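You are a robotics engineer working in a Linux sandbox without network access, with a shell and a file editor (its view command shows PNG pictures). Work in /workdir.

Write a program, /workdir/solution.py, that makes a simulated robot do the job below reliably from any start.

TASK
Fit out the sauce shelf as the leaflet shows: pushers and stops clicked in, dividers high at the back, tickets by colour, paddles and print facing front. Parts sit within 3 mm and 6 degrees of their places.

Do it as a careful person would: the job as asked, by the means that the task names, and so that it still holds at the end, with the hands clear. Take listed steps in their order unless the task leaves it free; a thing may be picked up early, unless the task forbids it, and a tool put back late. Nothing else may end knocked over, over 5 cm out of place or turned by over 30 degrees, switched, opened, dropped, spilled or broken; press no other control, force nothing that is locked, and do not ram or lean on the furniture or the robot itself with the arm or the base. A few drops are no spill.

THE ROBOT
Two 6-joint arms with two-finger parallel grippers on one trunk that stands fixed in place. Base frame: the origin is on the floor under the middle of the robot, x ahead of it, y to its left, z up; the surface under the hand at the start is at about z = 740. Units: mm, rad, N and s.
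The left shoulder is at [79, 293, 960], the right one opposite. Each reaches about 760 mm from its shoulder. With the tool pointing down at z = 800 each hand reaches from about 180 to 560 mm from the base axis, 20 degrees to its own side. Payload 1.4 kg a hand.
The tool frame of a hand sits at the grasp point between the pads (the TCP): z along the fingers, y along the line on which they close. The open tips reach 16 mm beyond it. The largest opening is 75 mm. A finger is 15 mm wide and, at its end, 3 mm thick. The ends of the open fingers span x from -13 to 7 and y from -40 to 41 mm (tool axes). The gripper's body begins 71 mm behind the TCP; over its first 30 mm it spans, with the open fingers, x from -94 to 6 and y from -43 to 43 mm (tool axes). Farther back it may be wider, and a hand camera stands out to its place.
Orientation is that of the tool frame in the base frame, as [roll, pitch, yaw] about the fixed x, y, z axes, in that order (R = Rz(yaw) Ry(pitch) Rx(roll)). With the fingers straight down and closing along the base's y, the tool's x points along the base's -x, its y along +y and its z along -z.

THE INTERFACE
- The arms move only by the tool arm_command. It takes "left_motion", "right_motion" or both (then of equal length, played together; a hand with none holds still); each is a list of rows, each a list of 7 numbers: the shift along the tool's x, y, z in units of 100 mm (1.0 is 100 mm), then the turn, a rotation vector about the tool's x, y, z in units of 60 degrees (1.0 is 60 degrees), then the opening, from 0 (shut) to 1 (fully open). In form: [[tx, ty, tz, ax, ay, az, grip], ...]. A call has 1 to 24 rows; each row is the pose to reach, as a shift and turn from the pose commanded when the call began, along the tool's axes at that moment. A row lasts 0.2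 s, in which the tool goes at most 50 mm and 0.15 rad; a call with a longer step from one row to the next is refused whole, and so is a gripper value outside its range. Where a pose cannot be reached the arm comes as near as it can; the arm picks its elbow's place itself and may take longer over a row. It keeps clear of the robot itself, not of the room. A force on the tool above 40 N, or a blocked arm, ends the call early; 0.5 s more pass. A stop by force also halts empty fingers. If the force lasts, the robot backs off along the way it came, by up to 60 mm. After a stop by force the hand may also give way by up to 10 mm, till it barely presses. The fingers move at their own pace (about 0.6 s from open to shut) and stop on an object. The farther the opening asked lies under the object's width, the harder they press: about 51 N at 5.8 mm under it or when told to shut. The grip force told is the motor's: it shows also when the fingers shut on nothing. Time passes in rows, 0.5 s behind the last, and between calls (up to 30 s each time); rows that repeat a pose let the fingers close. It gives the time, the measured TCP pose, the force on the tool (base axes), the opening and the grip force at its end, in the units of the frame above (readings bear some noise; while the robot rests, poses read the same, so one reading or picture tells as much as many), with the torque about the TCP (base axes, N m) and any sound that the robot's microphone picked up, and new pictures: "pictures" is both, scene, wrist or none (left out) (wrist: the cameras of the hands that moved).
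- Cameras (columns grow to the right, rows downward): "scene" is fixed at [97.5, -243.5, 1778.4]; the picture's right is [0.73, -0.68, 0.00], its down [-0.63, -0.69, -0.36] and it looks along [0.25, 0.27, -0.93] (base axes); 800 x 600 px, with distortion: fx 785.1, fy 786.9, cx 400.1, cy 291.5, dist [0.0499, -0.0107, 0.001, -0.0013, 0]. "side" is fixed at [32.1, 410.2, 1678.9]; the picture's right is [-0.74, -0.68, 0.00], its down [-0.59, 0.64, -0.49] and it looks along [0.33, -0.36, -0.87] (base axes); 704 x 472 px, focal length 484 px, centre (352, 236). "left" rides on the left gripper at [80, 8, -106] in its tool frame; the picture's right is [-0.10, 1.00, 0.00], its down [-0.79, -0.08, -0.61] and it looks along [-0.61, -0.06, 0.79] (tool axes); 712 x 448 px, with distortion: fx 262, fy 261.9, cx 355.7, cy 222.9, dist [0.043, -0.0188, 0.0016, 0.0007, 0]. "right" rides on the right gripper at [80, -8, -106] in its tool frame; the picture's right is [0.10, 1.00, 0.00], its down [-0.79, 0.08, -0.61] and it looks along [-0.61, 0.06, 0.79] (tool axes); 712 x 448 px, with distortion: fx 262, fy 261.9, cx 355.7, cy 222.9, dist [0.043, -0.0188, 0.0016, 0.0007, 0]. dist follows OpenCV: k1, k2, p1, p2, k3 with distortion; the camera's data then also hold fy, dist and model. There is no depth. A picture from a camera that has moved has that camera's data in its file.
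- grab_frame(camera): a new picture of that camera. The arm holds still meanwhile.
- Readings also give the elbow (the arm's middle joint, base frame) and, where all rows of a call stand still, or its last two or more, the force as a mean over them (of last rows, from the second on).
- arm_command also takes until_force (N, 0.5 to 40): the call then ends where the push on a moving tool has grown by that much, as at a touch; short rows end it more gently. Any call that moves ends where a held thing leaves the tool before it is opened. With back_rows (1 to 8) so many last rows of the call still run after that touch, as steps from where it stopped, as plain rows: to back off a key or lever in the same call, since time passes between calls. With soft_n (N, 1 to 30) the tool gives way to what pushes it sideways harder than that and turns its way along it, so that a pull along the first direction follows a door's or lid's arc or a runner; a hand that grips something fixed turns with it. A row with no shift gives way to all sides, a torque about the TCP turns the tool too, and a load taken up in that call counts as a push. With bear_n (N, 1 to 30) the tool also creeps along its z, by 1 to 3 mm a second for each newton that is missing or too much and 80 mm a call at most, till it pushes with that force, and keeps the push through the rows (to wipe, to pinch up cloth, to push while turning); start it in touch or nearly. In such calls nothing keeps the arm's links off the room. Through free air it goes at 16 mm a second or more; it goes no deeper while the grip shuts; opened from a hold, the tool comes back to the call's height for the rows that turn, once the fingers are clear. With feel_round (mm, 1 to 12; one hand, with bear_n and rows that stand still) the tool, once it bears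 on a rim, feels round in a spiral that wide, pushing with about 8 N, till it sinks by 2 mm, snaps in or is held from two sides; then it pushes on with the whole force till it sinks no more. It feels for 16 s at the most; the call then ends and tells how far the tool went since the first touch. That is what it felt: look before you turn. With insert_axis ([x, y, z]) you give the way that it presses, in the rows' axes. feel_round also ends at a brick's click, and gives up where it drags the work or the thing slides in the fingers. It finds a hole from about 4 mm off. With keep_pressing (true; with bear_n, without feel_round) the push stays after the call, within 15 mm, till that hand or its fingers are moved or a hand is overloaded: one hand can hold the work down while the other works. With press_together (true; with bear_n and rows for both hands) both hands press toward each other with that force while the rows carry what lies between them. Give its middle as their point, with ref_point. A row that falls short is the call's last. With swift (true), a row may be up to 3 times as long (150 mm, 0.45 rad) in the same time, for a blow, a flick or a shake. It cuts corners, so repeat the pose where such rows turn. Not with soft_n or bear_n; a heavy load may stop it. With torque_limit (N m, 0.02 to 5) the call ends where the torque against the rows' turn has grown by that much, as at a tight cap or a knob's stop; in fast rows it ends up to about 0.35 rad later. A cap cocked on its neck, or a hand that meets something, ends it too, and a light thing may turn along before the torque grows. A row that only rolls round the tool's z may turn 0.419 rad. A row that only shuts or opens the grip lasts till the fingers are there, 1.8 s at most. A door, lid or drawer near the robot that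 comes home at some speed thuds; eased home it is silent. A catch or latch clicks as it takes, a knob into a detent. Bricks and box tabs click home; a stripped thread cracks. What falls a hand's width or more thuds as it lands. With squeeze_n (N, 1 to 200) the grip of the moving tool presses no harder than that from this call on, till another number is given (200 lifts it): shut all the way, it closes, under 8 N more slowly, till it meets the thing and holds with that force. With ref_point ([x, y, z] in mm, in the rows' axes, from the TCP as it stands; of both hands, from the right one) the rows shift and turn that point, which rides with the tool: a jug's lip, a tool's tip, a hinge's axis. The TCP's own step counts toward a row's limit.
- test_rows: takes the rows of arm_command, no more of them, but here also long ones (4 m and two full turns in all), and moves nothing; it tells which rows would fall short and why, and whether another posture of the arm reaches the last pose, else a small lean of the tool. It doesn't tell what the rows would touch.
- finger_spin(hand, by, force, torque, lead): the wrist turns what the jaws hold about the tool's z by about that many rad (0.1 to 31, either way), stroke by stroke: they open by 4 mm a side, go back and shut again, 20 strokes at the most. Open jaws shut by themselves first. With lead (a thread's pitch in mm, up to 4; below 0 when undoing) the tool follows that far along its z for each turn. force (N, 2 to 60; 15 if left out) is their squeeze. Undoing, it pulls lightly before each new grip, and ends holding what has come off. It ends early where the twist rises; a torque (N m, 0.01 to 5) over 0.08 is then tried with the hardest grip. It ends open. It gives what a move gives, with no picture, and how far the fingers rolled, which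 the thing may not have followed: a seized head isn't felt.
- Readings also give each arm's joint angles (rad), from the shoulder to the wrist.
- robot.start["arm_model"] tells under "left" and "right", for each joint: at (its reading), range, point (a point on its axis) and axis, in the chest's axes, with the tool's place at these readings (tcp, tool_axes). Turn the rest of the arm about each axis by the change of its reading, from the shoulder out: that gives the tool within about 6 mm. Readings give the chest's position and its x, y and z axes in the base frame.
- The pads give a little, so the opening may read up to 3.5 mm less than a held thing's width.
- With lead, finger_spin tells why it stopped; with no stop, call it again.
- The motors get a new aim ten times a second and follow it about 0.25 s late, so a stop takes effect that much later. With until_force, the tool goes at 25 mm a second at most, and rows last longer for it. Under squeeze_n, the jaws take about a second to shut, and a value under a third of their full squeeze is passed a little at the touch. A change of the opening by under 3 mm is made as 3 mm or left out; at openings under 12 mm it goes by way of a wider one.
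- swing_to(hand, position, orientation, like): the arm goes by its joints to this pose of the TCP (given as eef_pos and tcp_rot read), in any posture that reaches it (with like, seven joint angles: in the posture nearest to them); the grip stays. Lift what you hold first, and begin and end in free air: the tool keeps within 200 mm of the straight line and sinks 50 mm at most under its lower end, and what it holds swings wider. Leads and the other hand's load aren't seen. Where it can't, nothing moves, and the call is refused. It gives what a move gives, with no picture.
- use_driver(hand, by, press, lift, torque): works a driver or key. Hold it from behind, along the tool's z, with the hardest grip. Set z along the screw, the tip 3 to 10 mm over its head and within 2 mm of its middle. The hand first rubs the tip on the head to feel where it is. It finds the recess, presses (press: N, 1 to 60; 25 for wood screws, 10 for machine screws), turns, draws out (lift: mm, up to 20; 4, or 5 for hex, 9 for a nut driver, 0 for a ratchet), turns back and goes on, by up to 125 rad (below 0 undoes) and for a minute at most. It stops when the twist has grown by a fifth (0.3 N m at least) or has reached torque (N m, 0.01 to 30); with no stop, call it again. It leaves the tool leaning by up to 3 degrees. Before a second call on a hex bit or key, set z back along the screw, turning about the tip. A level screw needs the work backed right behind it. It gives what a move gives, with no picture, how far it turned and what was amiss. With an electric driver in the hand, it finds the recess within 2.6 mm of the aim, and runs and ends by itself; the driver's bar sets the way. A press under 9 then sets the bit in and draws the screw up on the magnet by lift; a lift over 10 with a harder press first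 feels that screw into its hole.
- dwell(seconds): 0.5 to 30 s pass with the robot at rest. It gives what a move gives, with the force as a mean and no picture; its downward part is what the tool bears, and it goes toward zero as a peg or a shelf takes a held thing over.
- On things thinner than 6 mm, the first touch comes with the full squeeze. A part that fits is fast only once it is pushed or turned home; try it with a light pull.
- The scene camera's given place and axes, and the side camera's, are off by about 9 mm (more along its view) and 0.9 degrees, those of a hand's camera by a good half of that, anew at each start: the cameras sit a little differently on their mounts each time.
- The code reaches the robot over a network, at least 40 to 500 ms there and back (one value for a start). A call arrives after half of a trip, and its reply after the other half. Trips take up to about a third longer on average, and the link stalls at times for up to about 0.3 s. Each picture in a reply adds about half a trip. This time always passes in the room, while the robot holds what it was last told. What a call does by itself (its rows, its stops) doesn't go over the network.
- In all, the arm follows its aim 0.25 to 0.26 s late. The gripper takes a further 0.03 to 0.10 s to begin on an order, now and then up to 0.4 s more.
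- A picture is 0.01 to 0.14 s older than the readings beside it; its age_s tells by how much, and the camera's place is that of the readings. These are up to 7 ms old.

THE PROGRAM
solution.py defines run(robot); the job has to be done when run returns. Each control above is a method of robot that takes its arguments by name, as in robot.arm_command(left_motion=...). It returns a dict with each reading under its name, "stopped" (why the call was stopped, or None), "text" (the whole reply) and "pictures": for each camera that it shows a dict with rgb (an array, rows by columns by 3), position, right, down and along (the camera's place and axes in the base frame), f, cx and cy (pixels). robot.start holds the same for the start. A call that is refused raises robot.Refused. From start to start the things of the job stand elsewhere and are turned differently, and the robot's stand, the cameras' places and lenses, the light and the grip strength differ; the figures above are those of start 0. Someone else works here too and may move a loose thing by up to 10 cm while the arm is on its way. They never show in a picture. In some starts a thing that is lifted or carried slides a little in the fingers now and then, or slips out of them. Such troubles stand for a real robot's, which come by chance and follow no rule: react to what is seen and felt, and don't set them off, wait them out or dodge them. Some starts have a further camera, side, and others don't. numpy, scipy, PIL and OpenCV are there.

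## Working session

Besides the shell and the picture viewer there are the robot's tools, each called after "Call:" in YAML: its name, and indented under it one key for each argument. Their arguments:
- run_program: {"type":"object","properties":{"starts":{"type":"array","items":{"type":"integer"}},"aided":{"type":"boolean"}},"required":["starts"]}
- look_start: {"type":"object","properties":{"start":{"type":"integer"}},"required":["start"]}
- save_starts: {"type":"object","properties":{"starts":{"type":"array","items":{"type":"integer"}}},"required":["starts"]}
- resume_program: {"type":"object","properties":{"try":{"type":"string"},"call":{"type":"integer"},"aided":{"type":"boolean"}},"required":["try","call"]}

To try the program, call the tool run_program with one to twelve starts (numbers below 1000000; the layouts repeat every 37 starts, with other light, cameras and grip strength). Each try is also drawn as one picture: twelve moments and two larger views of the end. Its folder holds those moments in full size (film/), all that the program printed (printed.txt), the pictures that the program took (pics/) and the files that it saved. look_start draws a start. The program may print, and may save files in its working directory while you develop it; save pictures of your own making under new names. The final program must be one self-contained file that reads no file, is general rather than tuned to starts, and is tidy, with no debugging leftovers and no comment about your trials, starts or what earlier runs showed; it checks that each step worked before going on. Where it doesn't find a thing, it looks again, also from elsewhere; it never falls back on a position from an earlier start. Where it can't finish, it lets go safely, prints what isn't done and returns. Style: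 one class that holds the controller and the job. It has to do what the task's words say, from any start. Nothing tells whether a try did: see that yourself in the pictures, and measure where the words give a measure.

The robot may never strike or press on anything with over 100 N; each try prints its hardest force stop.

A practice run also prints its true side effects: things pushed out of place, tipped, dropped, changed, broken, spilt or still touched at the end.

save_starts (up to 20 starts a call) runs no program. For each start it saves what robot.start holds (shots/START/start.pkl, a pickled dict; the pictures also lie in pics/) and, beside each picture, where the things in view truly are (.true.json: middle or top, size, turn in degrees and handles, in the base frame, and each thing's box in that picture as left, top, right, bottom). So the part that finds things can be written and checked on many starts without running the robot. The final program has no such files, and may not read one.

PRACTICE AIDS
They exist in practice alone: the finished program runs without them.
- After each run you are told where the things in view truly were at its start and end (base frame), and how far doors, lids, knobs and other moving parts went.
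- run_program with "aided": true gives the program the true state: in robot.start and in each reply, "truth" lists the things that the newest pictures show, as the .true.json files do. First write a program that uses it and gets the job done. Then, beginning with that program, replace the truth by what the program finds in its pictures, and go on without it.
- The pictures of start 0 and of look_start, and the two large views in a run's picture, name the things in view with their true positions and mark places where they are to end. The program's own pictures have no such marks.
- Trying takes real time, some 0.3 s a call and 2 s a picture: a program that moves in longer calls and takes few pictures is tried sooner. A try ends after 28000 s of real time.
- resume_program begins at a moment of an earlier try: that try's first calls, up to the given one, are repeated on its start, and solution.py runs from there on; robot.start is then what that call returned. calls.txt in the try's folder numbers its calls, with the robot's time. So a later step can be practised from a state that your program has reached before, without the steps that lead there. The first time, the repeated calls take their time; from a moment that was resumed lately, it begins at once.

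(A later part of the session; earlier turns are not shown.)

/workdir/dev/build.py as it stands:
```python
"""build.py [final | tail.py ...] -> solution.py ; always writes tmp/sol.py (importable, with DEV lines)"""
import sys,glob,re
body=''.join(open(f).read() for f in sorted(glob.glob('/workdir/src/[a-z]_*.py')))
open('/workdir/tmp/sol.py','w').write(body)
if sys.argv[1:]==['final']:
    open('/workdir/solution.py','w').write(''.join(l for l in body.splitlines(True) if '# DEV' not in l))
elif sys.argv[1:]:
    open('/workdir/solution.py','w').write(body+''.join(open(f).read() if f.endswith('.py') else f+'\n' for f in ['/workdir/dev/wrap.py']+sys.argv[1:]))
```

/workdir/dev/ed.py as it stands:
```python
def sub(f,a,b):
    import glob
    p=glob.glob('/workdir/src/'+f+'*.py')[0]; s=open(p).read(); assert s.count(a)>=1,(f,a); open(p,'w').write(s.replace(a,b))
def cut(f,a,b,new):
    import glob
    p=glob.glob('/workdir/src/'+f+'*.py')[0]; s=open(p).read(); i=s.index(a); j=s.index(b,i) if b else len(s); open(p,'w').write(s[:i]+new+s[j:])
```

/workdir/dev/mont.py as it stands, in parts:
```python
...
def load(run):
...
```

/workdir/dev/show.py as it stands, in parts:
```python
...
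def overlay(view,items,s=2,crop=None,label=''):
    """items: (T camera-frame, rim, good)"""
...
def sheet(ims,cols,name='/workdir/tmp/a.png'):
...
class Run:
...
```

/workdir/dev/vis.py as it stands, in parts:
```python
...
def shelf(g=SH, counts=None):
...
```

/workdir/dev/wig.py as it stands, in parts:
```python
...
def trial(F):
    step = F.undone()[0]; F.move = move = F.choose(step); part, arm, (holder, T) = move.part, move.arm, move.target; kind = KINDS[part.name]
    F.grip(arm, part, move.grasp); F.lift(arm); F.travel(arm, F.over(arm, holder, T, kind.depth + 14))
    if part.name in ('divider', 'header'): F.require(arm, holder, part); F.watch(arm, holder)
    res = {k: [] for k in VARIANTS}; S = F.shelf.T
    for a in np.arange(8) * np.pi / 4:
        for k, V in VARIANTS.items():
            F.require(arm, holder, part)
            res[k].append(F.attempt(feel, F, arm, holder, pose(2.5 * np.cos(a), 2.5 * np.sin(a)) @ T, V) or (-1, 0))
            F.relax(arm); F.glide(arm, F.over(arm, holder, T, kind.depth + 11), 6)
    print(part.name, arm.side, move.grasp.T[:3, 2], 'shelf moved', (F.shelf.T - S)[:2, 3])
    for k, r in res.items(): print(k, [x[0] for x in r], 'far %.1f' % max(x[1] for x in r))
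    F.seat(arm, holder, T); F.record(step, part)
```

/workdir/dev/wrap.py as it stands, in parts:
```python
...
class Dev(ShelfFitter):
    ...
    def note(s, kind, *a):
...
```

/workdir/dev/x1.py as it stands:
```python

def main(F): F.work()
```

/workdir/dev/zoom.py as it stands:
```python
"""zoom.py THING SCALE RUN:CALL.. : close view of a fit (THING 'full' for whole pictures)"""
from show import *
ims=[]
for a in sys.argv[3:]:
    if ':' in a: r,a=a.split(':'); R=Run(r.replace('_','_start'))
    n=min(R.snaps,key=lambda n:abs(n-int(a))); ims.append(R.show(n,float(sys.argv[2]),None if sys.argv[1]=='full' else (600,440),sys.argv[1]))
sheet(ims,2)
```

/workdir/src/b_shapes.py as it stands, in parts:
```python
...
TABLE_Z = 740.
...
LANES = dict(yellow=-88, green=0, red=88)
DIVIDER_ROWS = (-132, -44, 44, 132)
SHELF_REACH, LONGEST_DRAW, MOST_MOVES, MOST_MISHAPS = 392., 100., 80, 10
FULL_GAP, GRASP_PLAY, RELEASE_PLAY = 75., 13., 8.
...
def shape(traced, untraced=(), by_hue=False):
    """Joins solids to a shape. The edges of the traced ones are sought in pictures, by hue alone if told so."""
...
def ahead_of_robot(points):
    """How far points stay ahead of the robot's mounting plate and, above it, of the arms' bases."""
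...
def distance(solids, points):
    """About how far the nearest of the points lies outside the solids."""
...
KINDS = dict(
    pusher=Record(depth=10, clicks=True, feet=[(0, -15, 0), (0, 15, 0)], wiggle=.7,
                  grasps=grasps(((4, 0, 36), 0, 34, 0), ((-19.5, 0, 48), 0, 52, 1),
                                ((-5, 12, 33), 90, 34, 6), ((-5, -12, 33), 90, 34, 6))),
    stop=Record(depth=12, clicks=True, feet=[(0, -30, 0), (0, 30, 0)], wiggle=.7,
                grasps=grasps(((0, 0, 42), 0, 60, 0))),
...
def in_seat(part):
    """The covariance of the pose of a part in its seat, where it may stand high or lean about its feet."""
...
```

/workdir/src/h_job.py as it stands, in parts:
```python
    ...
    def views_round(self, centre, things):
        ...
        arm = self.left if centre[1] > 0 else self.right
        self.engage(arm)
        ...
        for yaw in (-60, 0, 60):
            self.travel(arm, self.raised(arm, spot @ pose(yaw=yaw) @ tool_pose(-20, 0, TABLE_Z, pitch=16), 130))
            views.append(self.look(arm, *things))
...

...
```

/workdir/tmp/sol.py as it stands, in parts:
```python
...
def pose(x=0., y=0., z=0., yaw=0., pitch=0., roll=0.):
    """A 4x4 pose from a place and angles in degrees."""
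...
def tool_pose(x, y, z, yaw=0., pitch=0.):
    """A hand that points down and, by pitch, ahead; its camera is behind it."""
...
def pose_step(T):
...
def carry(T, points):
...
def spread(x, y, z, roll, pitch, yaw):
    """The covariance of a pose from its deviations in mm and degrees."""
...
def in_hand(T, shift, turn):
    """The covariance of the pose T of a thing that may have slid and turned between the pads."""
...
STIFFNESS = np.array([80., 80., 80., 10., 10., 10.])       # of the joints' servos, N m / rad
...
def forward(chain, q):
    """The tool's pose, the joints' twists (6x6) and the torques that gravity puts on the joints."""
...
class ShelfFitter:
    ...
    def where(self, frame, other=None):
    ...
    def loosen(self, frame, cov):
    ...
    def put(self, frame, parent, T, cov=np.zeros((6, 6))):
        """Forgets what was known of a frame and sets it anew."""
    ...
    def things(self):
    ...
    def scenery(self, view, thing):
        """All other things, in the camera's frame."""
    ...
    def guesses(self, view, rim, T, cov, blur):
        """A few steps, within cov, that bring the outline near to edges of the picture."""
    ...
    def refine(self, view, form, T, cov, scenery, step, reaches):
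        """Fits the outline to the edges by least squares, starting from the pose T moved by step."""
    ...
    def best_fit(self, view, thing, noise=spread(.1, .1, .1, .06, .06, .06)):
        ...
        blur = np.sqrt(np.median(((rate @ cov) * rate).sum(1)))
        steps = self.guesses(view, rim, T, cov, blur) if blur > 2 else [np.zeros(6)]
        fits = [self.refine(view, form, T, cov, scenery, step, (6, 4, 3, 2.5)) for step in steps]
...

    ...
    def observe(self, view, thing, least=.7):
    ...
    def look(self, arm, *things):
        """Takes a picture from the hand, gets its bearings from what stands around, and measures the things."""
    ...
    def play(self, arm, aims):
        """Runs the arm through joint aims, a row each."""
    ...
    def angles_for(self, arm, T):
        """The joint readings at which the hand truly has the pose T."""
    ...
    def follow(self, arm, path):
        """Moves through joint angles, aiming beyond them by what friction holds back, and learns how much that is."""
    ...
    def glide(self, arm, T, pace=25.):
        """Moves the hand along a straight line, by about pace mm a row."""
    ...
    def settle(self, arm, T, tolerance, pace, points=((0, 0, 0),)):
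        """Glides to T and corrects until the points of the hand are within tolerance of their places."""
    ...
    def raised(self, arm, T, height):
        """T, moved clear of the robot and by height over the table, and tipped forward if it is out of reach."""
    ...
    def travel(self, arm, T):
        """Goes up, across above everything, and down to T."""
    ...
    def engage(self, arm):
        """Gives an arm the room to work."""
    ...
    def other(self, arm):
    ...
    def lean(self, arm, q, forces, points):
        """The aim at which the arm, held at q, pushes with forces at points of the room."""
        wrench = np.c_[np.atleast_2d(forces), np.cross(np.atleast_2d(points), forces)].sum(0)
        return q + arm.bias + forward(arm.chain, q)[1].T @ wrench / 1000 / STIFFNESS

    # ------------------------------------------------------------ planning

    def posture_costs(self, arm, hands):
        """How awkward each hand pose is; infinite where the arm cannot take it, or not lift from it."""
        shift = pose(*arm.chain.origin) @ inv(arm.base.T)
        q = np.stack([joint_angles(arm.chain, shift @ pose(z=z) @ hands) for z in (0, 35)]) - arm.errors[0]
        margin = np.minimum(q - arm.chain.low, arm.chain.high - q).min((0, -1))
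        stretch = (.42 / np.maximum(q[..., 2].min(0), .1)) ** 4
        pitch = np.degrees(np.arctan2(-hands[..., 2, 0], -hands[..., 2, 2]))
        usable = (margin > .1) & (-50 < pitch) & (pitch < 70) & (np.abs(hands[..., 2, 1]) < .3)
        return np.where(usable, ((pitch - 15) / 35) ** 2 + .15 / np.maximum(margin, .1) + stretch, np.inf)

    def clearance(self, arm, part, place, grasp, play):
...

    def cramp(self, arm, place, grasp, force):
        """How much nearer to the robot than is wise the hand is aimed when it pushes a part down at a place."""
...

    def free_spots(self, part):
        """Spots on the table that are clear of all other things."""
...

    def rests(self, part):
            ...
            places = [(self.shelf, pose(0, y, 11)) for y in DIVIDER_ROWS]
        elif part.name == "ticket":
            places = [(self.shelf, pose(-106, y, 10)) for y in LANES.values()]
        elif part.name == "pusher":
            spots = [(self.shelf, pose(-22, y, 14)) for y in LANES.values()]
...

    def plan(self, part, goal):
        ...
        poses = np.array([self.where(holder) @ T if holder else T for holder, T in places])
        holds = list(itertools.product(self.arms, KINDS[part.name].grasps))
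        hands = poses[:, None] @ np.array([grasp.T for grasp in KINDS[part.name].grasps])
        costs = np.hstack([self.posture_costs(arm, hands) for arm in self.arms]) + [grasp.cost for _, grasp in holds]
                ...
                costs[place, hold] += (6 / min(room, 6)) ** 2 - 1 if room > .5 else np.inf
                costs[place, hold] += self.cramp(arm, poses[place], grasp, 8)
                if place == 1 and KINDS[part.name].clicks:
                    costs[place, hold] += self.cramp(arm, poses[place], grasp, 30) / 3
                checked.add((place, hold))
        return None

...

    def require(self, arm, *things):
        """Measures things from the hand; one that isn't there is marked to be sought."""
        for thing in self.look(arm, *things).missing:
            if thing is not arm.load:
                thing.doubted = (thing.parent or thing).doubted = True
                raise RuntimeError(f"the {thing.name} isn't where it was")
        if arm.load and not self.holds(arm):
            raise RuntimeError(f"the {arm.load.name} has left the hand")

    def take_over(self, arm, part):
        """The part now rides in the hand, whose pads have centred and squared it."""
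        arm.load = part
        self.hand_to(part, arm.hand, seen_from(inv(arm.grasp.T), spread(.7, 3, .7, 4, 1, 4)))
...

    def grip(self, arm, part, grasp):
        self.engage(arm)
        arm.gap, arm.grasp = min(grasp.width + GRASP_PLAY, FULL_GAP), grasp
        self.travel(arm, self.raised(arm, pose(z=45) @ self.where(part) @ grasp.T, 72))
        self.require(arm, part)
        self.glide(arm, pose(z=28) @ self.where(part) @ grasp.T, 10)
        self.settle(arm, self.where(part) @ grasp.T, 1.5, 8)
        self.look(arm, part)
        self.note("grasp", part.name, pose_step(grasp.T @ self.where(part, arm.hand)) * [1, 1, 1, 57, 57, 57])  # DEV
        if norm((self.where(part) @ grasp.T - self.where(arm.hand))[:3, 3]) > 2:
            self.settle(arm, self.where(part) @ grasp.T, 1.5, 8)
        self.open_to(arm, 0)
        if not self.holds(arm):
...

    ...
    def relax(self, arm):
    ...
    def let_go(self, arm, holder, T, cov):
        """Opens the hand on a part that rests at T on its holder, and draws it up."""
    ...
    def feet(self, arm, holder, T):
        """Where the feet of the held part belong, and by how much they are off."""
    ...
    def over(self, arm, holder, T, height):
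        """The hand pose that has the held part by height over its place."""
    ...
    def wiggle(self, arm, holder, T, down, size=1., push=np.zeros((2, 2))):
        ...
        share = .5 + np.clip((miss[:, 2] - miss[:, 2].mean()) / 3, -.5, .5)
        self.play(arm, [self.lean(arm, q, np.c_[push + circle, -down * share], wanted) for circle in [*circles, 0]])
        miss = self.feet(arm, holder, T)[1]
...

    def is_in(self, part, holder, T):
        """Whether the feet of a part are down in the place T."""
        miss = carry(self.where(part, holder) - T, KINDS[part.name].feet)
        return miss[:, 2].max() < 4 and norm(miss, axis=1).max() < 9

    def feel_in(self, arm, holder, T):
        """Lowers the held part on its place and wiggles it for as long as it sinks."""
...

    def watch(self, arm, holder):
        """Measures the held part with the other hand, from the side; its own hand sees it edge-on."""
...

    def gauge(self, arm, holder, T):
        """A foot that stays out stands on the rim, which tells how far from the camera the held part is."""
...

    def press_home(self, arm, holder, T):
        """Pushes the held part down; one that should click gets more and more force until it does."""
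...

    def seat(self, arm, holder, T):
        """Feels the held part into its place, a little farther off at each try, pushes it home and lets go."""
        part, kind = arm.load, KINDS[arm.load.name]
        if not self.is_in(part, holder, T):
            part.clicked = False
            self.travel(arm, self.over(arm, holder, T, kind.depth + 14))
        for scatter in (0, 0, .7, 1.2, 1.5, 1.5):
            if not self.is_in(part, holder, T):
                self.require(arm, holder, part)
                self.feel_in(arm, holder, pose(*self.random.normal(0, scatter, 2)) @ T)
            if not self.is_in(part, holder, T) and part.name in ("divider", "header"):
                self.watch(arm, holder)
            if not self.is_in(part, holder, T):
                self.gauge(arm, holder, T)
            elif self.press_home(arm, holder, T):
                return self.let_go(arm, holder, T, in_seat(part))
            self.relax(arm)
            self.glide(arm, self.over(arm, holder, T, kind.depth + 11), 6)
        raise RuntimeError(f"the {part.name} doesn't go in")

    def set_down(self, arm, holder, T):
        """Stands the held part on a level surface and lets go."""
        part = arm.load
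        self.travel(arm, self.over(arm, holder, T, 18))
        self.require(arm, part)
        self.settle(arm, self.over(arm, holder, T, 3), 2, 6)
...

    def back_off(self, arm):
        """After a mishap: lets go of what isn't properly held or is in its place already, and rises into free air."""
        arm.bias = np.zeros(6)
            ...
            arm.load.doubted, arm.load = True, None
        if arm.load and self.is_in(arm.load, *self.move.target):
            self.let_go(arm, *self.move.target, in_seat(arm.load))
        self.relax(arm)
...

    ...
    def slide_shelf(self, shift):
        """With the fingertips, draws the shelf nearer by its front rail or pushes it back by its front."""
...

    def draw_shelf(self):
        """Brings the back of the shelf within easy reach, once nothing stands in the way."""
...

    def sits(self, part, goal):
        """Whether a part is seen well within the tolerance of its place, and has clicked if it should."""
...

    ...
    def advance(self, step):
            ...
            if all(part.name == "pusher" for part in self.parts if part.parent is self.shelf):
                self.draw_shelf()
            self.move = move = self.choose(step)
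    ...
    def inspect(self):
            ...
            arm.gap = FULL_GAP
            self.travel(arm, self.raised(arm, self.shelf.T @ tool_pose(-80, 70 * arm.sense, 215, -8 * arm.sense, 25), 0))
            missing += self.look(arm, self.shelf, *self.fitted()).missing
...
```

View /workdir/tmp/a.png

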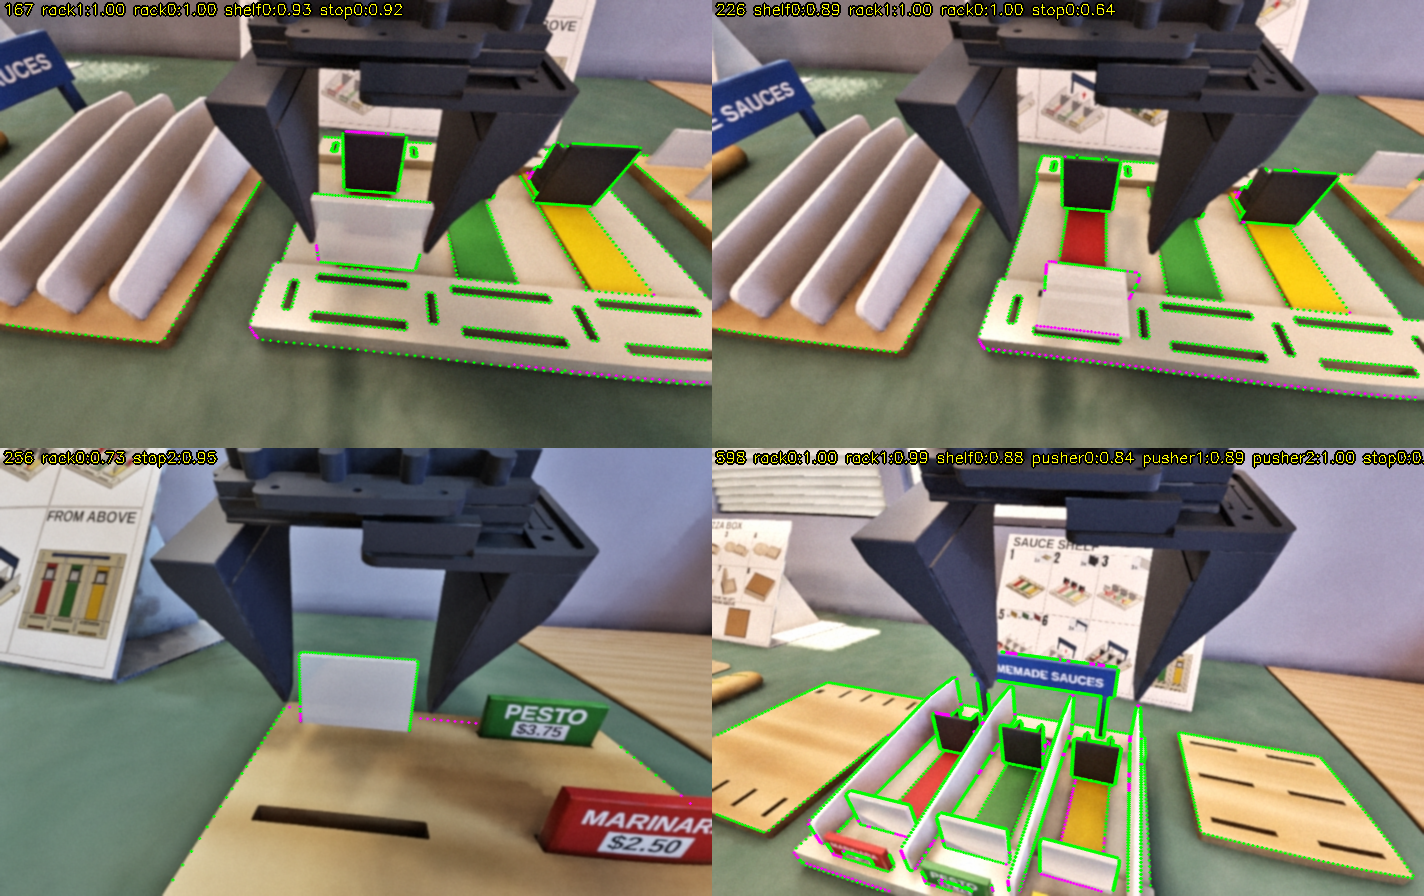

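```bash
cd /workdir && export OMP_NUM_THREADS=1; cat > tmp/e.py <<'E'
import sys; sys.path.insert(0,'dev')
from ed import *
# vision: the expected pose is always a candidate
sub('d','''        steps = self.guesses(view, rim, T, cov, blur) if blur > 2 else [np.zeros(6)]''',
'''        steps = [np.zeros(6), *(self.guesses(view, rim, T, cov, blur) if blur > 2 else ())]''')
sub('h','tool_pose(-80, 70 * arm.sense, 215, -8 * arm.sense, 25)','tool_pose(-100, 70 * arm.sense, 205, -8 * arm.sense, 20)')
# aims keep clear of the robot
sub('e','''        return q + arm.bias + forward(arm.chain, q)[1].T @ wrench / 1000 / STIFFNESS
''','''        return q + arm.bias + forward(arm.chain, q)[1].T @ wrench / 1000 / STIFFNESS

    def cramp(self, arm, aim):
        """By how much an aim has the hand nearer to the robot than the arm would follow."""
        corners = np.vstack([arm.hand.shape.corners, arm.housing.corners])
        return max(0, 3 - ahead_of_robot(carry(forward(arm.chain, aim)[0], corners)))

    def eased(self, arm, aim):
        """An aim that leans ahead as far as it must to stay clear of the robot."""
        for _ in range(20):
            if self.cramp(arm, aim):
                aim = self.lean(arm, aim - arm.bias, (.25, 0, 0), self.where(arm.hand)[:3, 3])
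        return aim
''')
cut('f','    def cramp','    def free_spots','')
sub('f','''                costs[place, hold] += self.cramp(arm, poses[place], grasp, 8)
                if place == 1 and KINDS[part.name].clicks:
                    costs[place, hold] += self.cramp(arm, poses[place], grasp, 30) / 3
''','''                q, hardest = self.angles_for(arm, poses[place] @ grasp.T), 30 if place == 1 and kind.clicks else 8
                for force, weight in ((8, 1), (hardest, .3)):
                    costs[place, hold] += weight * self.cramp(arm, self.lean(arm, q, (-1, 0, -force), poses[place, :3, 3]))
''')
sub('f','''        holds = list(itertools.product(self.arms, KINDS[part.name].grasps))
        hands = poses[:, None] @ np.array([grasp.T for grasp in KINDS[part.name].grasps])''','''        kind = KINDS[part.name]
        holds = list(itertools.product(self.arms, kind.grasps))
        hands = poses[:, None] @ np.array([grasp.T for grasp in kind.grasps])''')
sub('g','''        self.play(arm, [self.lean(arm, q, np.c_[push + circle, -down * share], wanted) for circle in [*circles, 0]])''',
'''        self.play(arm, [self.eased(arm, self.lean(arm, q, np.c_[push + circle, -down * share], wanted))
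                        for circle in [*circles, 0]])''')
# rests in the rack
sub('f','''        elif part.name == "ticket":
            places = [(self.shelf, pose(-106, y, 10)) for y in LANES.values()]
''','''        elif part.name == "stop":
            places = [(self.small_rack, pose(x, 48)) for x in (-60, 0, 60)]
        elif part.name == "ticket":
            places = [(self.shelf, pose(-106, y, 10)) for y in LANES.values()]
            places += [(self.small_rack, pose(x, y)) for x in (-60, 0, 60) for y in (-48, 48)]
''')
# grasp within reach
sub('g','''        self.glide(arm, pose(z=28) @ self.where(part) @ grasp.T, 10)
        self.settle(arm, self.where(part) @ grasp.T, 1.5, 8)
''','''        self.glide(arm, at(28), 10)
        self.settle(arm, at(0), 1.5, 8)
''')
sub('g','''        if norm((self.where(part) @ grasp.T - self.where(arm.hand))[:3, 3]) > 2:
            self.settle(arm, self.where(part) @ grasp.T, 1.5, 8)
''','''        if norm((at(0) - self.where(arm.hand))[:3, 3]) > 2:
            self.settle(arm, at(0), 1.5, 8)
''')
sub('g','''    def grip(self, arm, part, grasp):
''','''    def grip(self, arm, part, grasp):
        def at(height):
            return self.raised(arm, pose(z=height) @ self.where(part) @ grasp.T, 0)

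''')
sub('g','self.raised(arm, pose(z=45) @ self.where(part) @ grasp.T, 72)','self.raised(arm, at(45), 72)')
cut('g','    def watch','    def gauge','''    def watchers(self, arm):
        """The hands that are to watch the held part; if its own sees it edge-on, the other one comes to its side."""
        if arm.grasp.width > 10:
            return [arm]
        other, (x, y, _) = self.other(arm), self.where(arm.hand)[:3, 3]
        other.gap, spot = FULL_GAP, pose(x, y, yaw=50 * arm.sense) @ tool_pose(-260, 0, TABLE_Z, pitch=35)
        self.travel(other, self.raised(other, spot, 145))
        return [other, arm]

    def examine(self, watchers, holder, part):
        """Measures a held part, which may have slid or swung in the fingers; False if it isn't seen."""
        self.loosen(part, in_hand(part.T, 1, 3))
        return all([self.require(arm, holder, part) for arm in watchers])

''')
cut('g','    def require','    def take_over','''    def require(self, arm, *things):
        """Measures things from the hand and tells if it saw them; one that has left its place is marked to be sought."""
        missing, loads = self.look(arm, *things).missing, [arm.load for arm in self.arms]
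        for thing in missing:
            if thing not in loads:
                thing.doubted = (thing.parent or thing).doubted = True
                raise RuntimeError(f"the {thing.name} isn't where it was")
        if arm.load and not self.holds(arm):
            raise RuntimeError(f"the {arm.load.name} has left the hand")
        return not missing

''')
cut('g','    def seat','    def set_down','''    def seat(self, arm, holder, T):
        """Feels the held part into its place, a little farther off at each try, pushes it home and lets go."""
        part, kind = arm.load, KINDS[arm.load.name]
        self.engage(arm)
        if not self.is_in(part, holder, T):
            part.clicked = False
            self.travel(arm, self.over(arm, holder, T, kind.depth + 14))
        watchers = self.watchers(arm)
        for scatter in (0, 0, .7, 1.2, 1.5, 1.5):
            if not self.is_in(part, holder, T):
                self.examine(watchers, holder, part)
                self.feel_in(arm, holder, pose(*self.random.normal(0, scatter, 2)) @ T)
            if not self.is_in(part, holder, T):
                self.gauge(arm, holder, T)
            elif self.press_home(arm, holder, T):
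                if part.clicked or self.examine(watchers, holder, part) and self.is_in(part, holder, T):
                    self.note("in", self.feet(arm, holder, T)[1].ravel(), pose_step(inv(T) @ self.where(part, holder))[3:] * 57)  # DEV
                    return self.let_go(arm, holder, T, in_seat(part))
            self.relax(arm)
            self.glide(arm, self.over(arm, holder, T, kind.depth + 11), 6)
        raise RuntimeError(f"the {part.name} doesn't go in")

''')
sub('g','''        part = arm.load
        self.travel(arm, self.over(arm, holder, T, 18))''','''        part = arm.load
        self.engage(arm)
        self.travel(arm, self.over(arm, holder, T, 18))''')
sub('g','''        if arm.load and self.is_in(arm.load, *self.move.target):
''','''        if arm.load and arm.load.clicked:
''')
sub('g','''lets go of what isn't properly held or is in its place already''','''lets go of what isn't properly held or has clicked in''')
sub('g','''        """Whether the feet of a part are down in the place T."""
        miss = carry(self.where(part, holder) - T, KINDS[part.name].feet)
        return miss[:, 2].max() < 4 and norm(miss, axis=1).max() < 9''','''        """Whether a part stands with its feet down in the place T."""
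        off = self.where(part, holder) - T
        miss = carry(off, KINDS[part.name].feet)
        return miss[:, 2].max() < 4 and norm(miss, axis=1).max() < 9 and norm(off[:3, 2]) < .25''')
# the shelf may also be pushed a little away
cut('h','    def draw_shelf','    def sits','''    def position_shelf(self):
        """Slides the shelf to where both its front and its back are in easy reach, once nothing stands in the way."""
        shift = np.clip(SHELF_REACH - (self.shelf.T - self.left.base.T)[0, 3], *np.add(SHELF_TRAVEL, self.drawn))
        if abs(shift) > 18 and all(
                distance(self.shelf.shape.solids, carry(inv(pose(shift) @ self.shelf.T) @ thing.T, thing.shape.corners)) > 6
                for thing in self.things() if thing.parent is None and thing is not self.shelf):
            self.slide_shelf(shift)

''')
sub('h','self.draw_shelf()','self.position_shelf()')
sub('b','SHELF_REACH, LONGEST_DRAW, MOST_MOVES, MOST_MISHAPS = 392., 100., 80, 10','SHELF_REACH, SHELF_TRAVEL, MOST_MOVES, MOST_MISHAPS = 395., (-100., 36.), 80, 10')
E
python tmp/e.py; python dev/build.py dev/x1.py; for r in 035_start37:403 035_start107:93 035_start107:161; do d=${r%:*}; n=${r#*:}; sed -n "$((n-4)),$((n+1))p" runs/$d/calls.txt | cut -c1-110; grep "^\[$n\] stopped" runs/$d/log.txt | sed 's/.*\] \[/[/'; done; python dev/zoom.py full 1 035_11:406 035_37:420; cat tmp/u4.py
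```

```text
399 597.7 s grab_frame
400 598.9 s arm_command
401 600.3 s arm_command
402 601.8 s arm_command
403 603.2 s arm_command
404 604.1 s swing_to
[0.29 0.46 1.49 0.93 0.07 0.25]
89 144.9 s arm_command
90 145.8 s arm_command
91 147.6 s arm_command
92 149.0 s arm_command
93 150.6 s arm_command
94 151.4 s swing_to
[-0.15  0.02  2.14  0.58 -0.04 -0.05]
157 240.8 s dwell
158 241.0 s grab_frame
159 242.3 s arm_command
160 247.4 s arm_command
161 249.1 s arm_command
162 250.0 s swing_to
[ 0.36  0.8   1.65  1.06  0.73 -1.01]
import sys,pickle,time; sys.path[:0]=['tmp','dev']
from show import *
from summ import truth
for i in map(int,sys.argv[1:]):
    s=pickle.load(open(f'shots/{i}/start.pkl','rb')); TT=truth(i); t0=time.time()
    c=np.array([t for t in TT if 'header' in t['name']][0]['centre'][:2])+[10,-393]
    F=ShelfFitter(Record(start=s)); F.shelf.T=pose(*c,740); F.small_rack.T=pose(*(c+(55,-295)),740); F.long_rack.T=pose(*(c+(-10,305)),740)
    for p,t in zip(F.pushers,[t for t in TT if t['name']=='pusher']): p.T=pusher_T(t)
    F.table=ConvexHull(np.vstack([carry(F.where(t),t.shape.corners)[:,:2] for t in F.things()])).equations
    o=[]
    if i%2:
        S=stances(F.pushers[0].shape,45); rg=np.random.default_rng(i)
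        for p in F.pushers: p.T=pose(*p.T[:2,3],740)@S[rg.integers(len(S))]; o.append(str(p.T[2,:3].round(1)))
    for step in F.steps:
        if F.shelf.T[0,3]>478: F.shelf.T[0,3]=472; o.append('DRAW')
        for _ in range(5):
            try: m=F.choose(step)
            except RuntimeError: o.append('FAIL'); break
            H=F.where(m.part)@m.grasp.T; F.put(m.part,m.holder,m.T)
            o.append('%s%s%d%s%s'%(m.part.name[0].upper(),m.arm.side[0],round(np.degrees(np.arctan2(-H[2,0],-H[2,2]))),'*' if m.grasp.cost else '','>' if not m.final else '!' if KINDS[m.part.name].clicks and not F.can_press(m.arm,F.where(m.part),m.grasp) else ''))
            if m.final: step.fitted=m.part; break
    print(i,c,*o,'%.1fs'%(time.time()-t0),flush=True)
```

View /workdir/tmp/a.png

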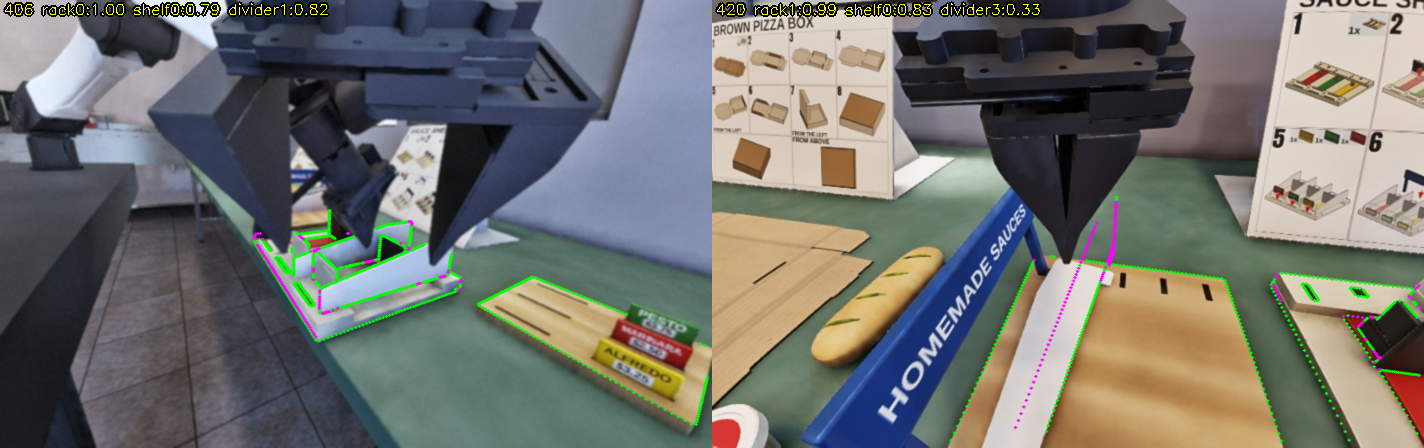

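```bash
cd /workdir && export OMP_NUM_THREADS=1; python - <<'E'
s=open('tmp/u4.py').read()
s=s.replace("if F.shelf.T[0,3]>478: F.shelf.T[0,3]=472; o.append('DRAW')","F.shelf.T[0,3]=np.clip(F.shelf.T[0,3],440,468)")
s=s.replace("F.put(m.part,m.holder,m.T)","F.put(m.part,*m.target); m.final=m.target[1] is step.goal")
s=s.replace("'!' if KINDS[m.part.name].clicks and not F.can_press(m.arm,F.where(m.part),m.grasp) else ''","'(%d)'%m.cost if m.cost>10 else ''")
s=s.replace("    if i%2:","    if 0:")
open('tmp/u4.py','w').write(s)
E
sed -i 's/pitch=16), 130))/pitch=16), 145))/' src/h_job.py; python dev/build.py dev/x1.py; python tmp/u4.py 0 8 2 11 5 1 4
```

```text
0 [410.  60.] Pl15 Pr0> Pl15 Pr-37> Pr15 Sr23 Sr15 Sr15 Dl23 Dl15 Dl15 Dl15* Tr23 Tr23 Tr23 Hl38 9.4s
8 [410. -90.] Pr15 Pr0 Pr-7> Pr15 Sr15 Sr15 Sr15 Dr30 Dl38 Dl23 Dl15* Tr23 Tr23 Tr15 Hl52*(18) 9.1s
2 [460. 110.] Pl7 Pr38* Pr7> Pl15 Sr45(14) Sr23 Sr23 Dl23 Dl23 Dl15 Dl15* Tr45 Tr23 Tr23 Hl45 6.5s
11 [560. -90.] Pr23* Pr15 Pr15 Sr23 Sr23 Sr38> Sr15 Dr52* Dl45 Dl30 Dl15* Tr30 Tr38 Tr23 Hl60*(11) 7.3s
5 [560.  10.] Pr38* Pr23* Pr15 Sr23 Sr30 Sr38> Sr23 Dl45 Dl23 Dl23 Dl15* Tr30 Tr38 Tr23 Hl52* 4.9s
1 [510.  60.] Pr15> Pl15 Pr30* Pr8> Pr45> Pr15 Sr30 Sr23 Sr30 Dl30 Dl23 Dl23 Dl15* Tr30 Tr30 Tr23 Hl52 12.7s
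4 [510. -40.] Pr23*(10) Pr8> Pr45> Pr15 Pr15> Pr45> Pr15 Sr23 Sr23 Sr23 Dl45* Dl30 Dl23 Dl15* Tr23 Tr30 Tr23 Hl60*(10) 12.6s
```

Call:
run_program:
  starts: [74,43,45,11]

```text
start 74: the program ran to its end; ended at 1228 s after 714 calls; force stops 0; side effects: none; picture: runs/036_start74/film.png
truly, at the start (base frame, mm): lane divider middle [400.0, 281.0, 775.0], turned -90.0 degrees; lane divider middle [400.0, 323.0, 775.0], turned -90.0 degrees; lane divider middle [400.0, 365.0, 775.0], turned -90.0 degrees; lane divider middle [400.0, 407.0, 775.0], turned -90.0 degrees; marinara ticket middle [465.0, -283.0, 758.0], turned -90.0 degrees; pesto ticket middle [525.0, -283.0, 758.0], turned -90.0 degrees; alfredo ticket middle [405.0, -283.0, 758.0], turned -90.0 degrees; header sign middle [400.0, 453.0, 800.0], turned 0.0 degrees; pusher middle [301.0, -149.0, 769.0], turned -97.0 degrees; front stop middle [405.0, -187.0, 766.0], turned -90.0 degrees; pusher middle [259.0, -238.0, 769.0], turned -63.0 degrees; front stop middle [465.0, -187.0, 766.0], turned -90.0 degrees; pusher middle [307.0, -332.0, 759.0], turned -147.0 degrees; front stop middle [525.0, -187.0, 766.0], turned -90.0 degrees; sauce shelf middle [410.0, 60.0, 752.0], turned -90.0 degrees; punch carrier middle [445.0, -685.0, 751.0], turned -90.0 degrees
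truly, at the end (base frame, mm): lane divider middle [447.0, -73.0, 785.0], turned -90.0 degrees; lane divider middle [447.0, 15.0, 785.0], turned -90.0 degrees; lane divider middle [447.0, 103.0, 785.0], turned -90.0 degrees; lane divider middle [447.0, 191.0, 785.0], turned -90.0 degrees; marinara ticket middle [341.0, 146.0, 768.0], turned -90.0 degrees; pesto ticket middle [341.0, 59.0, 768.0], turned -90.0 degrees; alfredo ticket middle [341.0, -30.0, 768.0], turned -90.0 degrees; header sign middle [548.0, 59.0, 810.0], turned -90.0 degrees; pusher middle [493.0, 147.0, 783.0], turned -90.0 degrees; front stop middle [368.0, 59.0, 776.0], turned -90.0 degrees; pusher middle [493.0, 59.0, 783.0], turned -90.0 degrees; front stop middle [368.0, 147.0, 776.0], turned -90.0 degrees; pusher middle [493.0, -29.0, 783.0], turned -90.0 degrees; front stop middle [368.0, -29.0, 776.0], turned -90.0 degrees; sealed dip cup middle [285.0, 598.0, 760.0], turned -90.0 degrees; frozen spinach stromboli middle [425.0, 598.0, 756.0], turned -93.0 degrees
Mishap: a divider doesn't sit right
calls 714 robot t 1227.6 real 1094 in calls 975

start 43: the program ran to its end; ended at 1218 s after 701 calls; force stops 0; side effects: none; picture: runs/036_start43/film.png
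truly, at the start (base frame, mm): lane divider middle [400.0, 231.0, 775.0], turned -90.0 degrees; lane divider middle [400.0, 273.0, 775.0], turned -90.0 degrees; lane divider middle [400.0, 315.0, 775.0], turned -90.0 degrees; lane divider middle [400.0, 357.0, 775.0], turned -90.0 degrees; marinara ticket middle [465.0, -333.0, 758.0], turned -90.0 degrees; pesto ticket middle [525.0, -333.0, 758.0], turned -90.0 degrees; alfredo ticket middle [405.0, -333.0, 758.0], turned -90.0 degrees; header sign middle [400.0, 403.0, 800.0], turned 0.0 degrees; pusher middle [330.0, -209.0, 769.0], turned -90.0 degrees; front stop middle [405.0, -237.0, 766.0], turned -90.0 degrees; pusher middle [241.0, -276.0, 769.0], turned -105.0 degrees; front stop middle [465.0, -237.0, 766.0], turned -90.0 degrees; pusher middle [248.0, -380.0, 769.0], turned -110.0 degrees; front stop middle [525.0, -237.0, 766.0], turned -90.0 degrees; sauce shelf middle [410.0, 10.0, 752.0], turned -90.0 degrees; sauce shelf leaflet middle [690.0, -46.0, 873.0], turned -88.0 degrees
truly, at the end (base frame, mm): lane divider middle [448.0, -122.0, 785.0], turned -90.0 degrees; lane divider middle [448.0, -34.0, 785.0], turned -90.0 degrees; lane divider middle [447.0, 54.0, 785.0], turned -90.0 degrees; lane divider middle [448.0, 142.0, 785.0], turned -90.0 degrees; marinara ticket middle [341.0, 97.0, 768.0], turned -90.0 degrees; pesto ticket middle [342.0, 9.0, 768.0], turned -90.0 degrees; alfredo ticket middle [342.0, -79.0, 768.0], turned -90.0 degrees; header sign middle [549.0, 10.0, 810.0], turned -90.0 degrees; pusher middle [493.0, 98.0, 783.0], turned -90.0 degrees; front stop middle [369.0, 10.0, 776.0], turned -90.0 degrees; pusher middle [493.0, 10.0, 783.0], turned -90.0 degrees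; front stop middle [369.0, 98.0, 776.0], turned -90.0 degrees; pusher middle [494.0, -78.0, 783.0], turned -90.0 degrees; front stop middle [369.0, -78.0, 776.0], turned -90.0 degrees; sealed dip cup middle [285.0, 548.0, 760.0], turned -90.0 degrees; frozen spinach stromboli middle [425.0, 548.0, 756.0], turned -93.0 degrees
calls 701 robot t 1218.1 real 1068 in calls 946

start 45: the program ran to its end; ended at 887 s after 627 calls; force stops 0; side effects: none; picture: runs/036_start45/film.png
truly, at the start (base frame, mm): lane divider middle [400.0, 131.0, 775.0], turned -90.0 degrees; lane divider middle [400.0, 173.0, 775.0], turned -90.0 degrees; lane divider middle [400.0, 215.0, 775.0], turned -90.0 degrees; lane divider middle [400.0, 257.0, 775.0], turned -90.0 degrees; marinara ticket middle [465.0, -433.0, 758.0], turned -90.0 degrees; pesto ticket middle [525.0, -433.0, 758.0], turned -90.0 degrees; alfredo ticket middle [405.0, -433.0, 758.0], turned -90.0 degrees; header sign middle [400.0, 303.0, 800.0], turned 0.0 degrees; pusher middle [242.0, -247.0, 769.0], turned -69.0 degrees; front stop middle [405.0, -337.0, 766.0], turned -90.0 degrees; pusher middle [271.0, -371.0, 769.0], turned -101.0 degrees; front stop middle [465.0, -337.0, 766.0], turned -90.0 degrees; pusher middle [347.0, -456.0, 769.0], turned -76.0 degrees; front stop middle [525.0, -337.0, 766.0], turned -90.0 degrees; sauce shelf middle [410.0, -90.0, 752.0], turned -90.0 degrees; sauce shelf leaflet middle [678.0, -25.0, 873.0], turned -94.0 degrees
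truly, at the end (base frame, mm): lane divider middle [443.0, -222.0, 785.0], turned -90.0 degrees; lane divider middle [443.0, -134.0, 785.0], turned -90.0 degrees; lane divider middle [443.0, -46.0, 785.0], turned -90.0 degrees; lane divider middle [443.0, 43.0, 785.0], turned -90.0 degrees; marinara ticket middle [336.0, -2.0, 768.0], turned -90.0 degrees; pesto ticket middle [337.0, -90.0, 768.0], turned -90.0 degrees; alfredo ticket middle [337.0, -178.0, 768.0], turned -90.0 degrees; header sign middle [544.0, -89.0, 810.0], turned -90.0 degrees; pusher middle [488.0, -178.0, 783.0], turned -90.0 degrees; front stop middle [364.0, -2.0, 776.0], turned -90.0 degrees; pusher middle [488.0, -90.0, 783.0], turned -90.0 degrees; front stop middle [364.0, -90.0, 776.0], turned -90.0 degrees; pusher middle [488.0, -2.0, 783.0], turned -90.0 degrees; front stop middle [364.0, -178.0, 776.0], turned -90.0 degrees; sealed dip cup middle [285.0, 448.0, 760.0], turned -90.0 degrees; brown pizza box left front ear middle [254.0, 598.0, 741.0], turned to 0.0 degrees (shut 90.0, open 0.0)
truly, parts that move: brown pizza box left front ear turns from 90 (shut) to 0 (open) degrees: 0 at the start, 0 to 0 on the way, 0 at the end
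calls 627 robot t 887.0 real 840 in calls 729

start 11: the program ran to its end; ended at 1259 s after 745 calls; force stops 0; side effects: none; picture: runs/036_start11/film.png
truly, at the start (base frame, mm): lane divider middle [550.0, 131.0, 775.0], turned -90.0 degrees; lane divider middle [550.0, 173.0, 775.0], turned -90.0 degrees; lane divider middle [550.0, 215.0, 775.0], turned -90.0 degrees; lane divider middle [550.0, 257.0, 775.0], turned -90.0 degrees; marinara ticket middle [615.0, -433.0, 758.0], turned -90.0 degrees; pesto ticket middle [675.0, -433.0, 758.0], turned -90.0 degrees; alfredo ticket middle [555.0, -433.0, 758.0], turned -90.0 degrees; header sign middle [550.0, 303.0, 800.0], turned 0.0 degrees; pusher middle [474.0, -315.0, 769.0], turned -75.0 degrees; front stop middle [555.0, -337.0, 766.0], turned -90.0 degrees; pusher middle [418.0, -397.0, 769.0], turned -123.0 degrees; front stop middle [615.0, -337.0, 766.0], turned -90.0 degrees; pusher middle [476.0, -479.0, 769.0], turned -85.0 degrees; front stop middle [675.0, -337.0, 766.0], turned -90.0 degrees; sealed dip cup middle [435.0, 448.0, 760.0], turned -90.0 degrees; brown pizza box left front ear middle [404.0, 598.0, 741.0], turned to 0.0 degrees (shut 90.0, open 0.0)
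truly, at the end (base frame, mm): lane divider middle [546.0, -227.0, 785.0], turned -93.0 degrees; lane divider middle [550.0, -139.0, 785.0], turned -92.0 degrees; lane divider middle [553.0, -52.0, 785.0], turned -92.0 degrees; lane divider middle [557.0, 36.0, 785.0], turned -92.0 degrees; marinara ticket middle [449.0, -3.0, 768.0], turned -92.0 degrees; pesto ticket middle [445.0, -91.0, 768.0], turned -92.0 degrees; alfredo ticket middle [442.0, -178.0, 768.0], turned -93.0 degrees; header sign middle [652.0, -100.0, 810.0], turned -92.0 degrees; pusher middle [601.0, -9.0, 783.0], turned -92.0 degrees; front stop middle [477.0, -4.0, 776.0], turned -93.0 degrees; pusher middle [597.0, -97.0, 783.0], turned -93.0 degrees; front stop middle [473.0, -92.0, 776.0], turned -93.0 degrees; pusher middle [594.0, -185.0, 783.0], turned -93.0 degrees; front stop middle [469.0, -180.0, 776.0], turned -93.0 degrees; sealed dip cup middle [435.0, 448.0, 760.0], turned -90.0 degrees; brown pizza box left front ear middle [404.0, 598.0, 741.0], turned to 0.0 degrees (shut 90.0, open 0.0)
truly, parts that move: brown pizza box left front ear turns from 90 (shut) to 0 (open) degrees: 0 at the start, 0 to 0 on the way, 0 at the end
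Mishap: a divider doesn't sit right
calls 745 robot t 1258.3 real 1113 in calls 1016
```

```bash
cd /workdir && export OMP_NUM_THREADS=1; ls runs/036_start11 | tr '\n' ' '; python dev/seats.py 036; for s in 74 11; do n=$(grep MISHAP runs/036_start$s/log.txt | tr -d '[' | cut -d']' -f1); G="fit divider\|sits div\|MISHAP\|move \|slide\|SLID\| in \[" W=100 dev/ev 036_start$s $((n-12)) $((n+12)) | grep -v "OK sh [01].[09] .* chi [0-9] "; done; grep -h "\] in \[" runs/036*/log.txt | python -c "
import sys,re,numpy as np
a=np.array([[float(x) for x in re.findall(r'-?\d+\.\d*',l)] for l in sys.stdin]); print(a.min(0).round(1),a.max(0).round(1))"
```

```text
calls.txt film film.png log.pkl log.txt pics printed.txt solution.py pusher 12 attempts [1 1 1 1 1 1 1 1 1 1 1 1] 
   wiggles 3.6 first in [ 0.3 -0.1] +- [1.  0.8] last [ 2.8  0.3 -0.1] +- [1.2 1.4 0.7]
stop 12 attempts [1 1 1 1 1 2 1 1 1 1 1 1] 
   wiggles 4.4 first in [0.4 0.3] +- [1.2 0.5] last [ 1.   0.7 -0.2] +- [1.1 0.6 0.9]
divider 18 attempts [1 1 1 1 0 1 1 1 1 1 1 1 1 1 1 1 1 0] 
   wiggles 3.7 first in [0.1 0.3] +- [1.1 1.1] last [ 0.4 -0.   0.1] +- [0.9 1.1 0.8]
ticket 12 attempts [1 1 1 1 2 1 1 2 1 1 1 1] 
   wiggles 4.4 first in [ 0.5 -0.1] +- [0.5 0.5] last [0.3 0.2 0. ] +- [0.6 0.6 0.6]
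header 5 attempts [1 1 1 1 0] 
   wiggles 2.6 first in [-1.  -0.1] +- [0.5 1.6] last [-0.7 -0.5 -0.5] +- [0.6 1.6 0.5]
[648] fit divider0 BAD sh 0.7 n 134 blur 2.0 chi 5 [-0.3 -0.3 -1.2 -0.1 1.3 0.1]
[648] fit divider0 BAD sh 0.5 n 132 blur 4.5 chi 2 [-0.4 -0.9 -1.8 -0.6 2.0 0.0]
[648] fit divider1 OK sh 0.7 n 137 blur 2.0 chi 10 [-0.3 -0.4 -2.7 -0.1 1.7 0.2]
[648] fit divider1 OK sh 0.8 n 129 blur 4.4 chi 11 [ 1.2 3.4 -4.4 6.0 1.8 0.1]
[648] SLID divider1
[648] fit divider3 BAD sh 0.6 n 145 blur 2.4 chi 14 [ 0.6 -0.7 1.3 -2.6 1.2 0.9 ]
[648] fit divider3 BAD sh 0.6 n 129 blur 5.7 chi 2 [-0.6 -0.4 -2.5 -2.6 -1.7 0.5]
[648] SLID ticket1
[652] fit divider0 BAD sh 0.6 n 145 blur 0.5 chi 2 [-0.0 0.4 0.2 0.3 -0.0 -0.1]
[652] fit divider0 BAD sh 0.6 n 151 blur 4.3 chi 1 [ 0.0 0.7 1.9 0.6 -1.4 -0.1]
[652] fit divider1 BAD sh 0.0 n 175 blur 0.8 chi 71 [-0.9 0.0 2.7 -4.9 0.1 -0.0]
[652] SLID divider1
[652] fit divider3 OK sh 0.9 n 145 blur 0.6 chi 16 [ 1.2 -0.1 -2.1 -0.0 -0.0 -0.2 ]
[652] SLID ticket1
[652] sits divider0 [ 0.4 -0.1 -1.3] [0.2 1.2 0.0]
[652] sits divider1 [ 1.1 1.6 -3.6] [-0.7 0.5 -0.0]
[652] sits divider2 [-0.3 0.3 -0.1] [-0.3 0.2 0.0]
[652] sits divider3 [ 2.3 1.2 -1.0] [-2.6 1.2 0.7]
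[652] MISHAP a divider doesn't sit right
[658] move divider3 left cost 4.3 [ 6.3 0. 52.1] [ 0.2 0. -0.9] to [ 0. 132. 11.] [1. 0. 0.] True
[663] fit divider3 BAD sh 0.0 n 149 blur 0.5 chi 85 [-0.0 -0.3 1.2 1.8 -0.5 -0.5]
[663] SLID divider3
[659] fit divider3 BAD sh 0.5 n 140 blur 2.5 chi 7 [-0.1 0.4 0.4 -1.5 -0.8 0.8]
[659] fit divider3 OK sh 0.8 n 129 blur 5.9 chi 10 [0.0 3.2 0.2 7.0 0.1 1.5]
[659] SLID divider3
[663] fit divider0 OK sh 0.7 n 133 blur 0.5 chi 1 [-0. -0.1 0.1 -0.3 -0.1 0.0]
[663] fit divider0 BAD sh 0.6 n 143 blur 3.8 chi 3 [ 0.4 0.2 2.8 0.2 -2.1 0.0]
[663] fit divider2 OK sh 0.9 n 134 blur 0.4 chi 13 [-0.0 -0.0 1.5 -0.7 -0.0 0.0]
[663] fit divider3 OK sh 0.8 n 133 blur 1.8 chi 5 [ 0.5 0.2 7.0 -0.1 0.6 -0.0]
[663] sits divider0 [ 0.1 -0.3 0.2] [ 0.5 -0.1 -0.0]
[663] sits divider1 [-0.0 -0. 0.1] [0.0 0.0 0.2]
[663] sits divider2 [ 0.2 0.3 -0.1] [-0.3 0.4 -0.0]
[663] sits divider3 [ 1.1 -3.4 6.8] [6.8 0.7 1.3]
[663] MISHAP a divider doesn't sit right
[669] move divider3 right cost 5.6 [-38.9 0. 43.6] [ 0.3 0. -0.9] to [ 0. 132. 11.] [1. 0. 0.] True
[673] fit divider3 BAD sh 0.3 n 183 blur 1.0 chi 13 [-0.1 0.4 -1.2 -0.6 0.7 0.4]
[673] fit divider3 OK sh 0.7 n 149 blur 9.9 chi 7 [-0.5 -1.3 -5.0 -7.0 0.6 -1.2]
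[673] SLID divider3
[-2.  -2.2 -2.4 -2.  -2.2 -1.8 -0.5 -1.  -0.5] [5.  2.3 3.6 5.1 2.3 1.6 0.9 1.7 0.4]
```

```bash
cd /workdir && export OMP_NUM_THREADS=1; cat > tmp/u5.py <<'E'
import sys; sys.path.insert(0,'dev')
from show import *
ims=[]
for run,n in (('036_start74',648),('036_start11',659)):
    R=Run(run); F,v=R.at(n)
    for h in F.holders[::-1]: F.observe(v,h)
    items=[]
    for t in F.dividers[1:]+F.dividers[:1]+[F.header]+F.tickets:
        T=F.where(t,v.camera); f=F.refine(v,t.shape,T,spread(.01,.01,.01,.01,.01,.01),F.scenery(v,t),np.zeros(6),(3,))
        if f.count: items.append((T,f.rim,f.good))
    ims+=[overlay(v,items,2.6,(800,640))]
sheet(ims,2)
E
python tmp/u5.py
```

```text
(no output)
```

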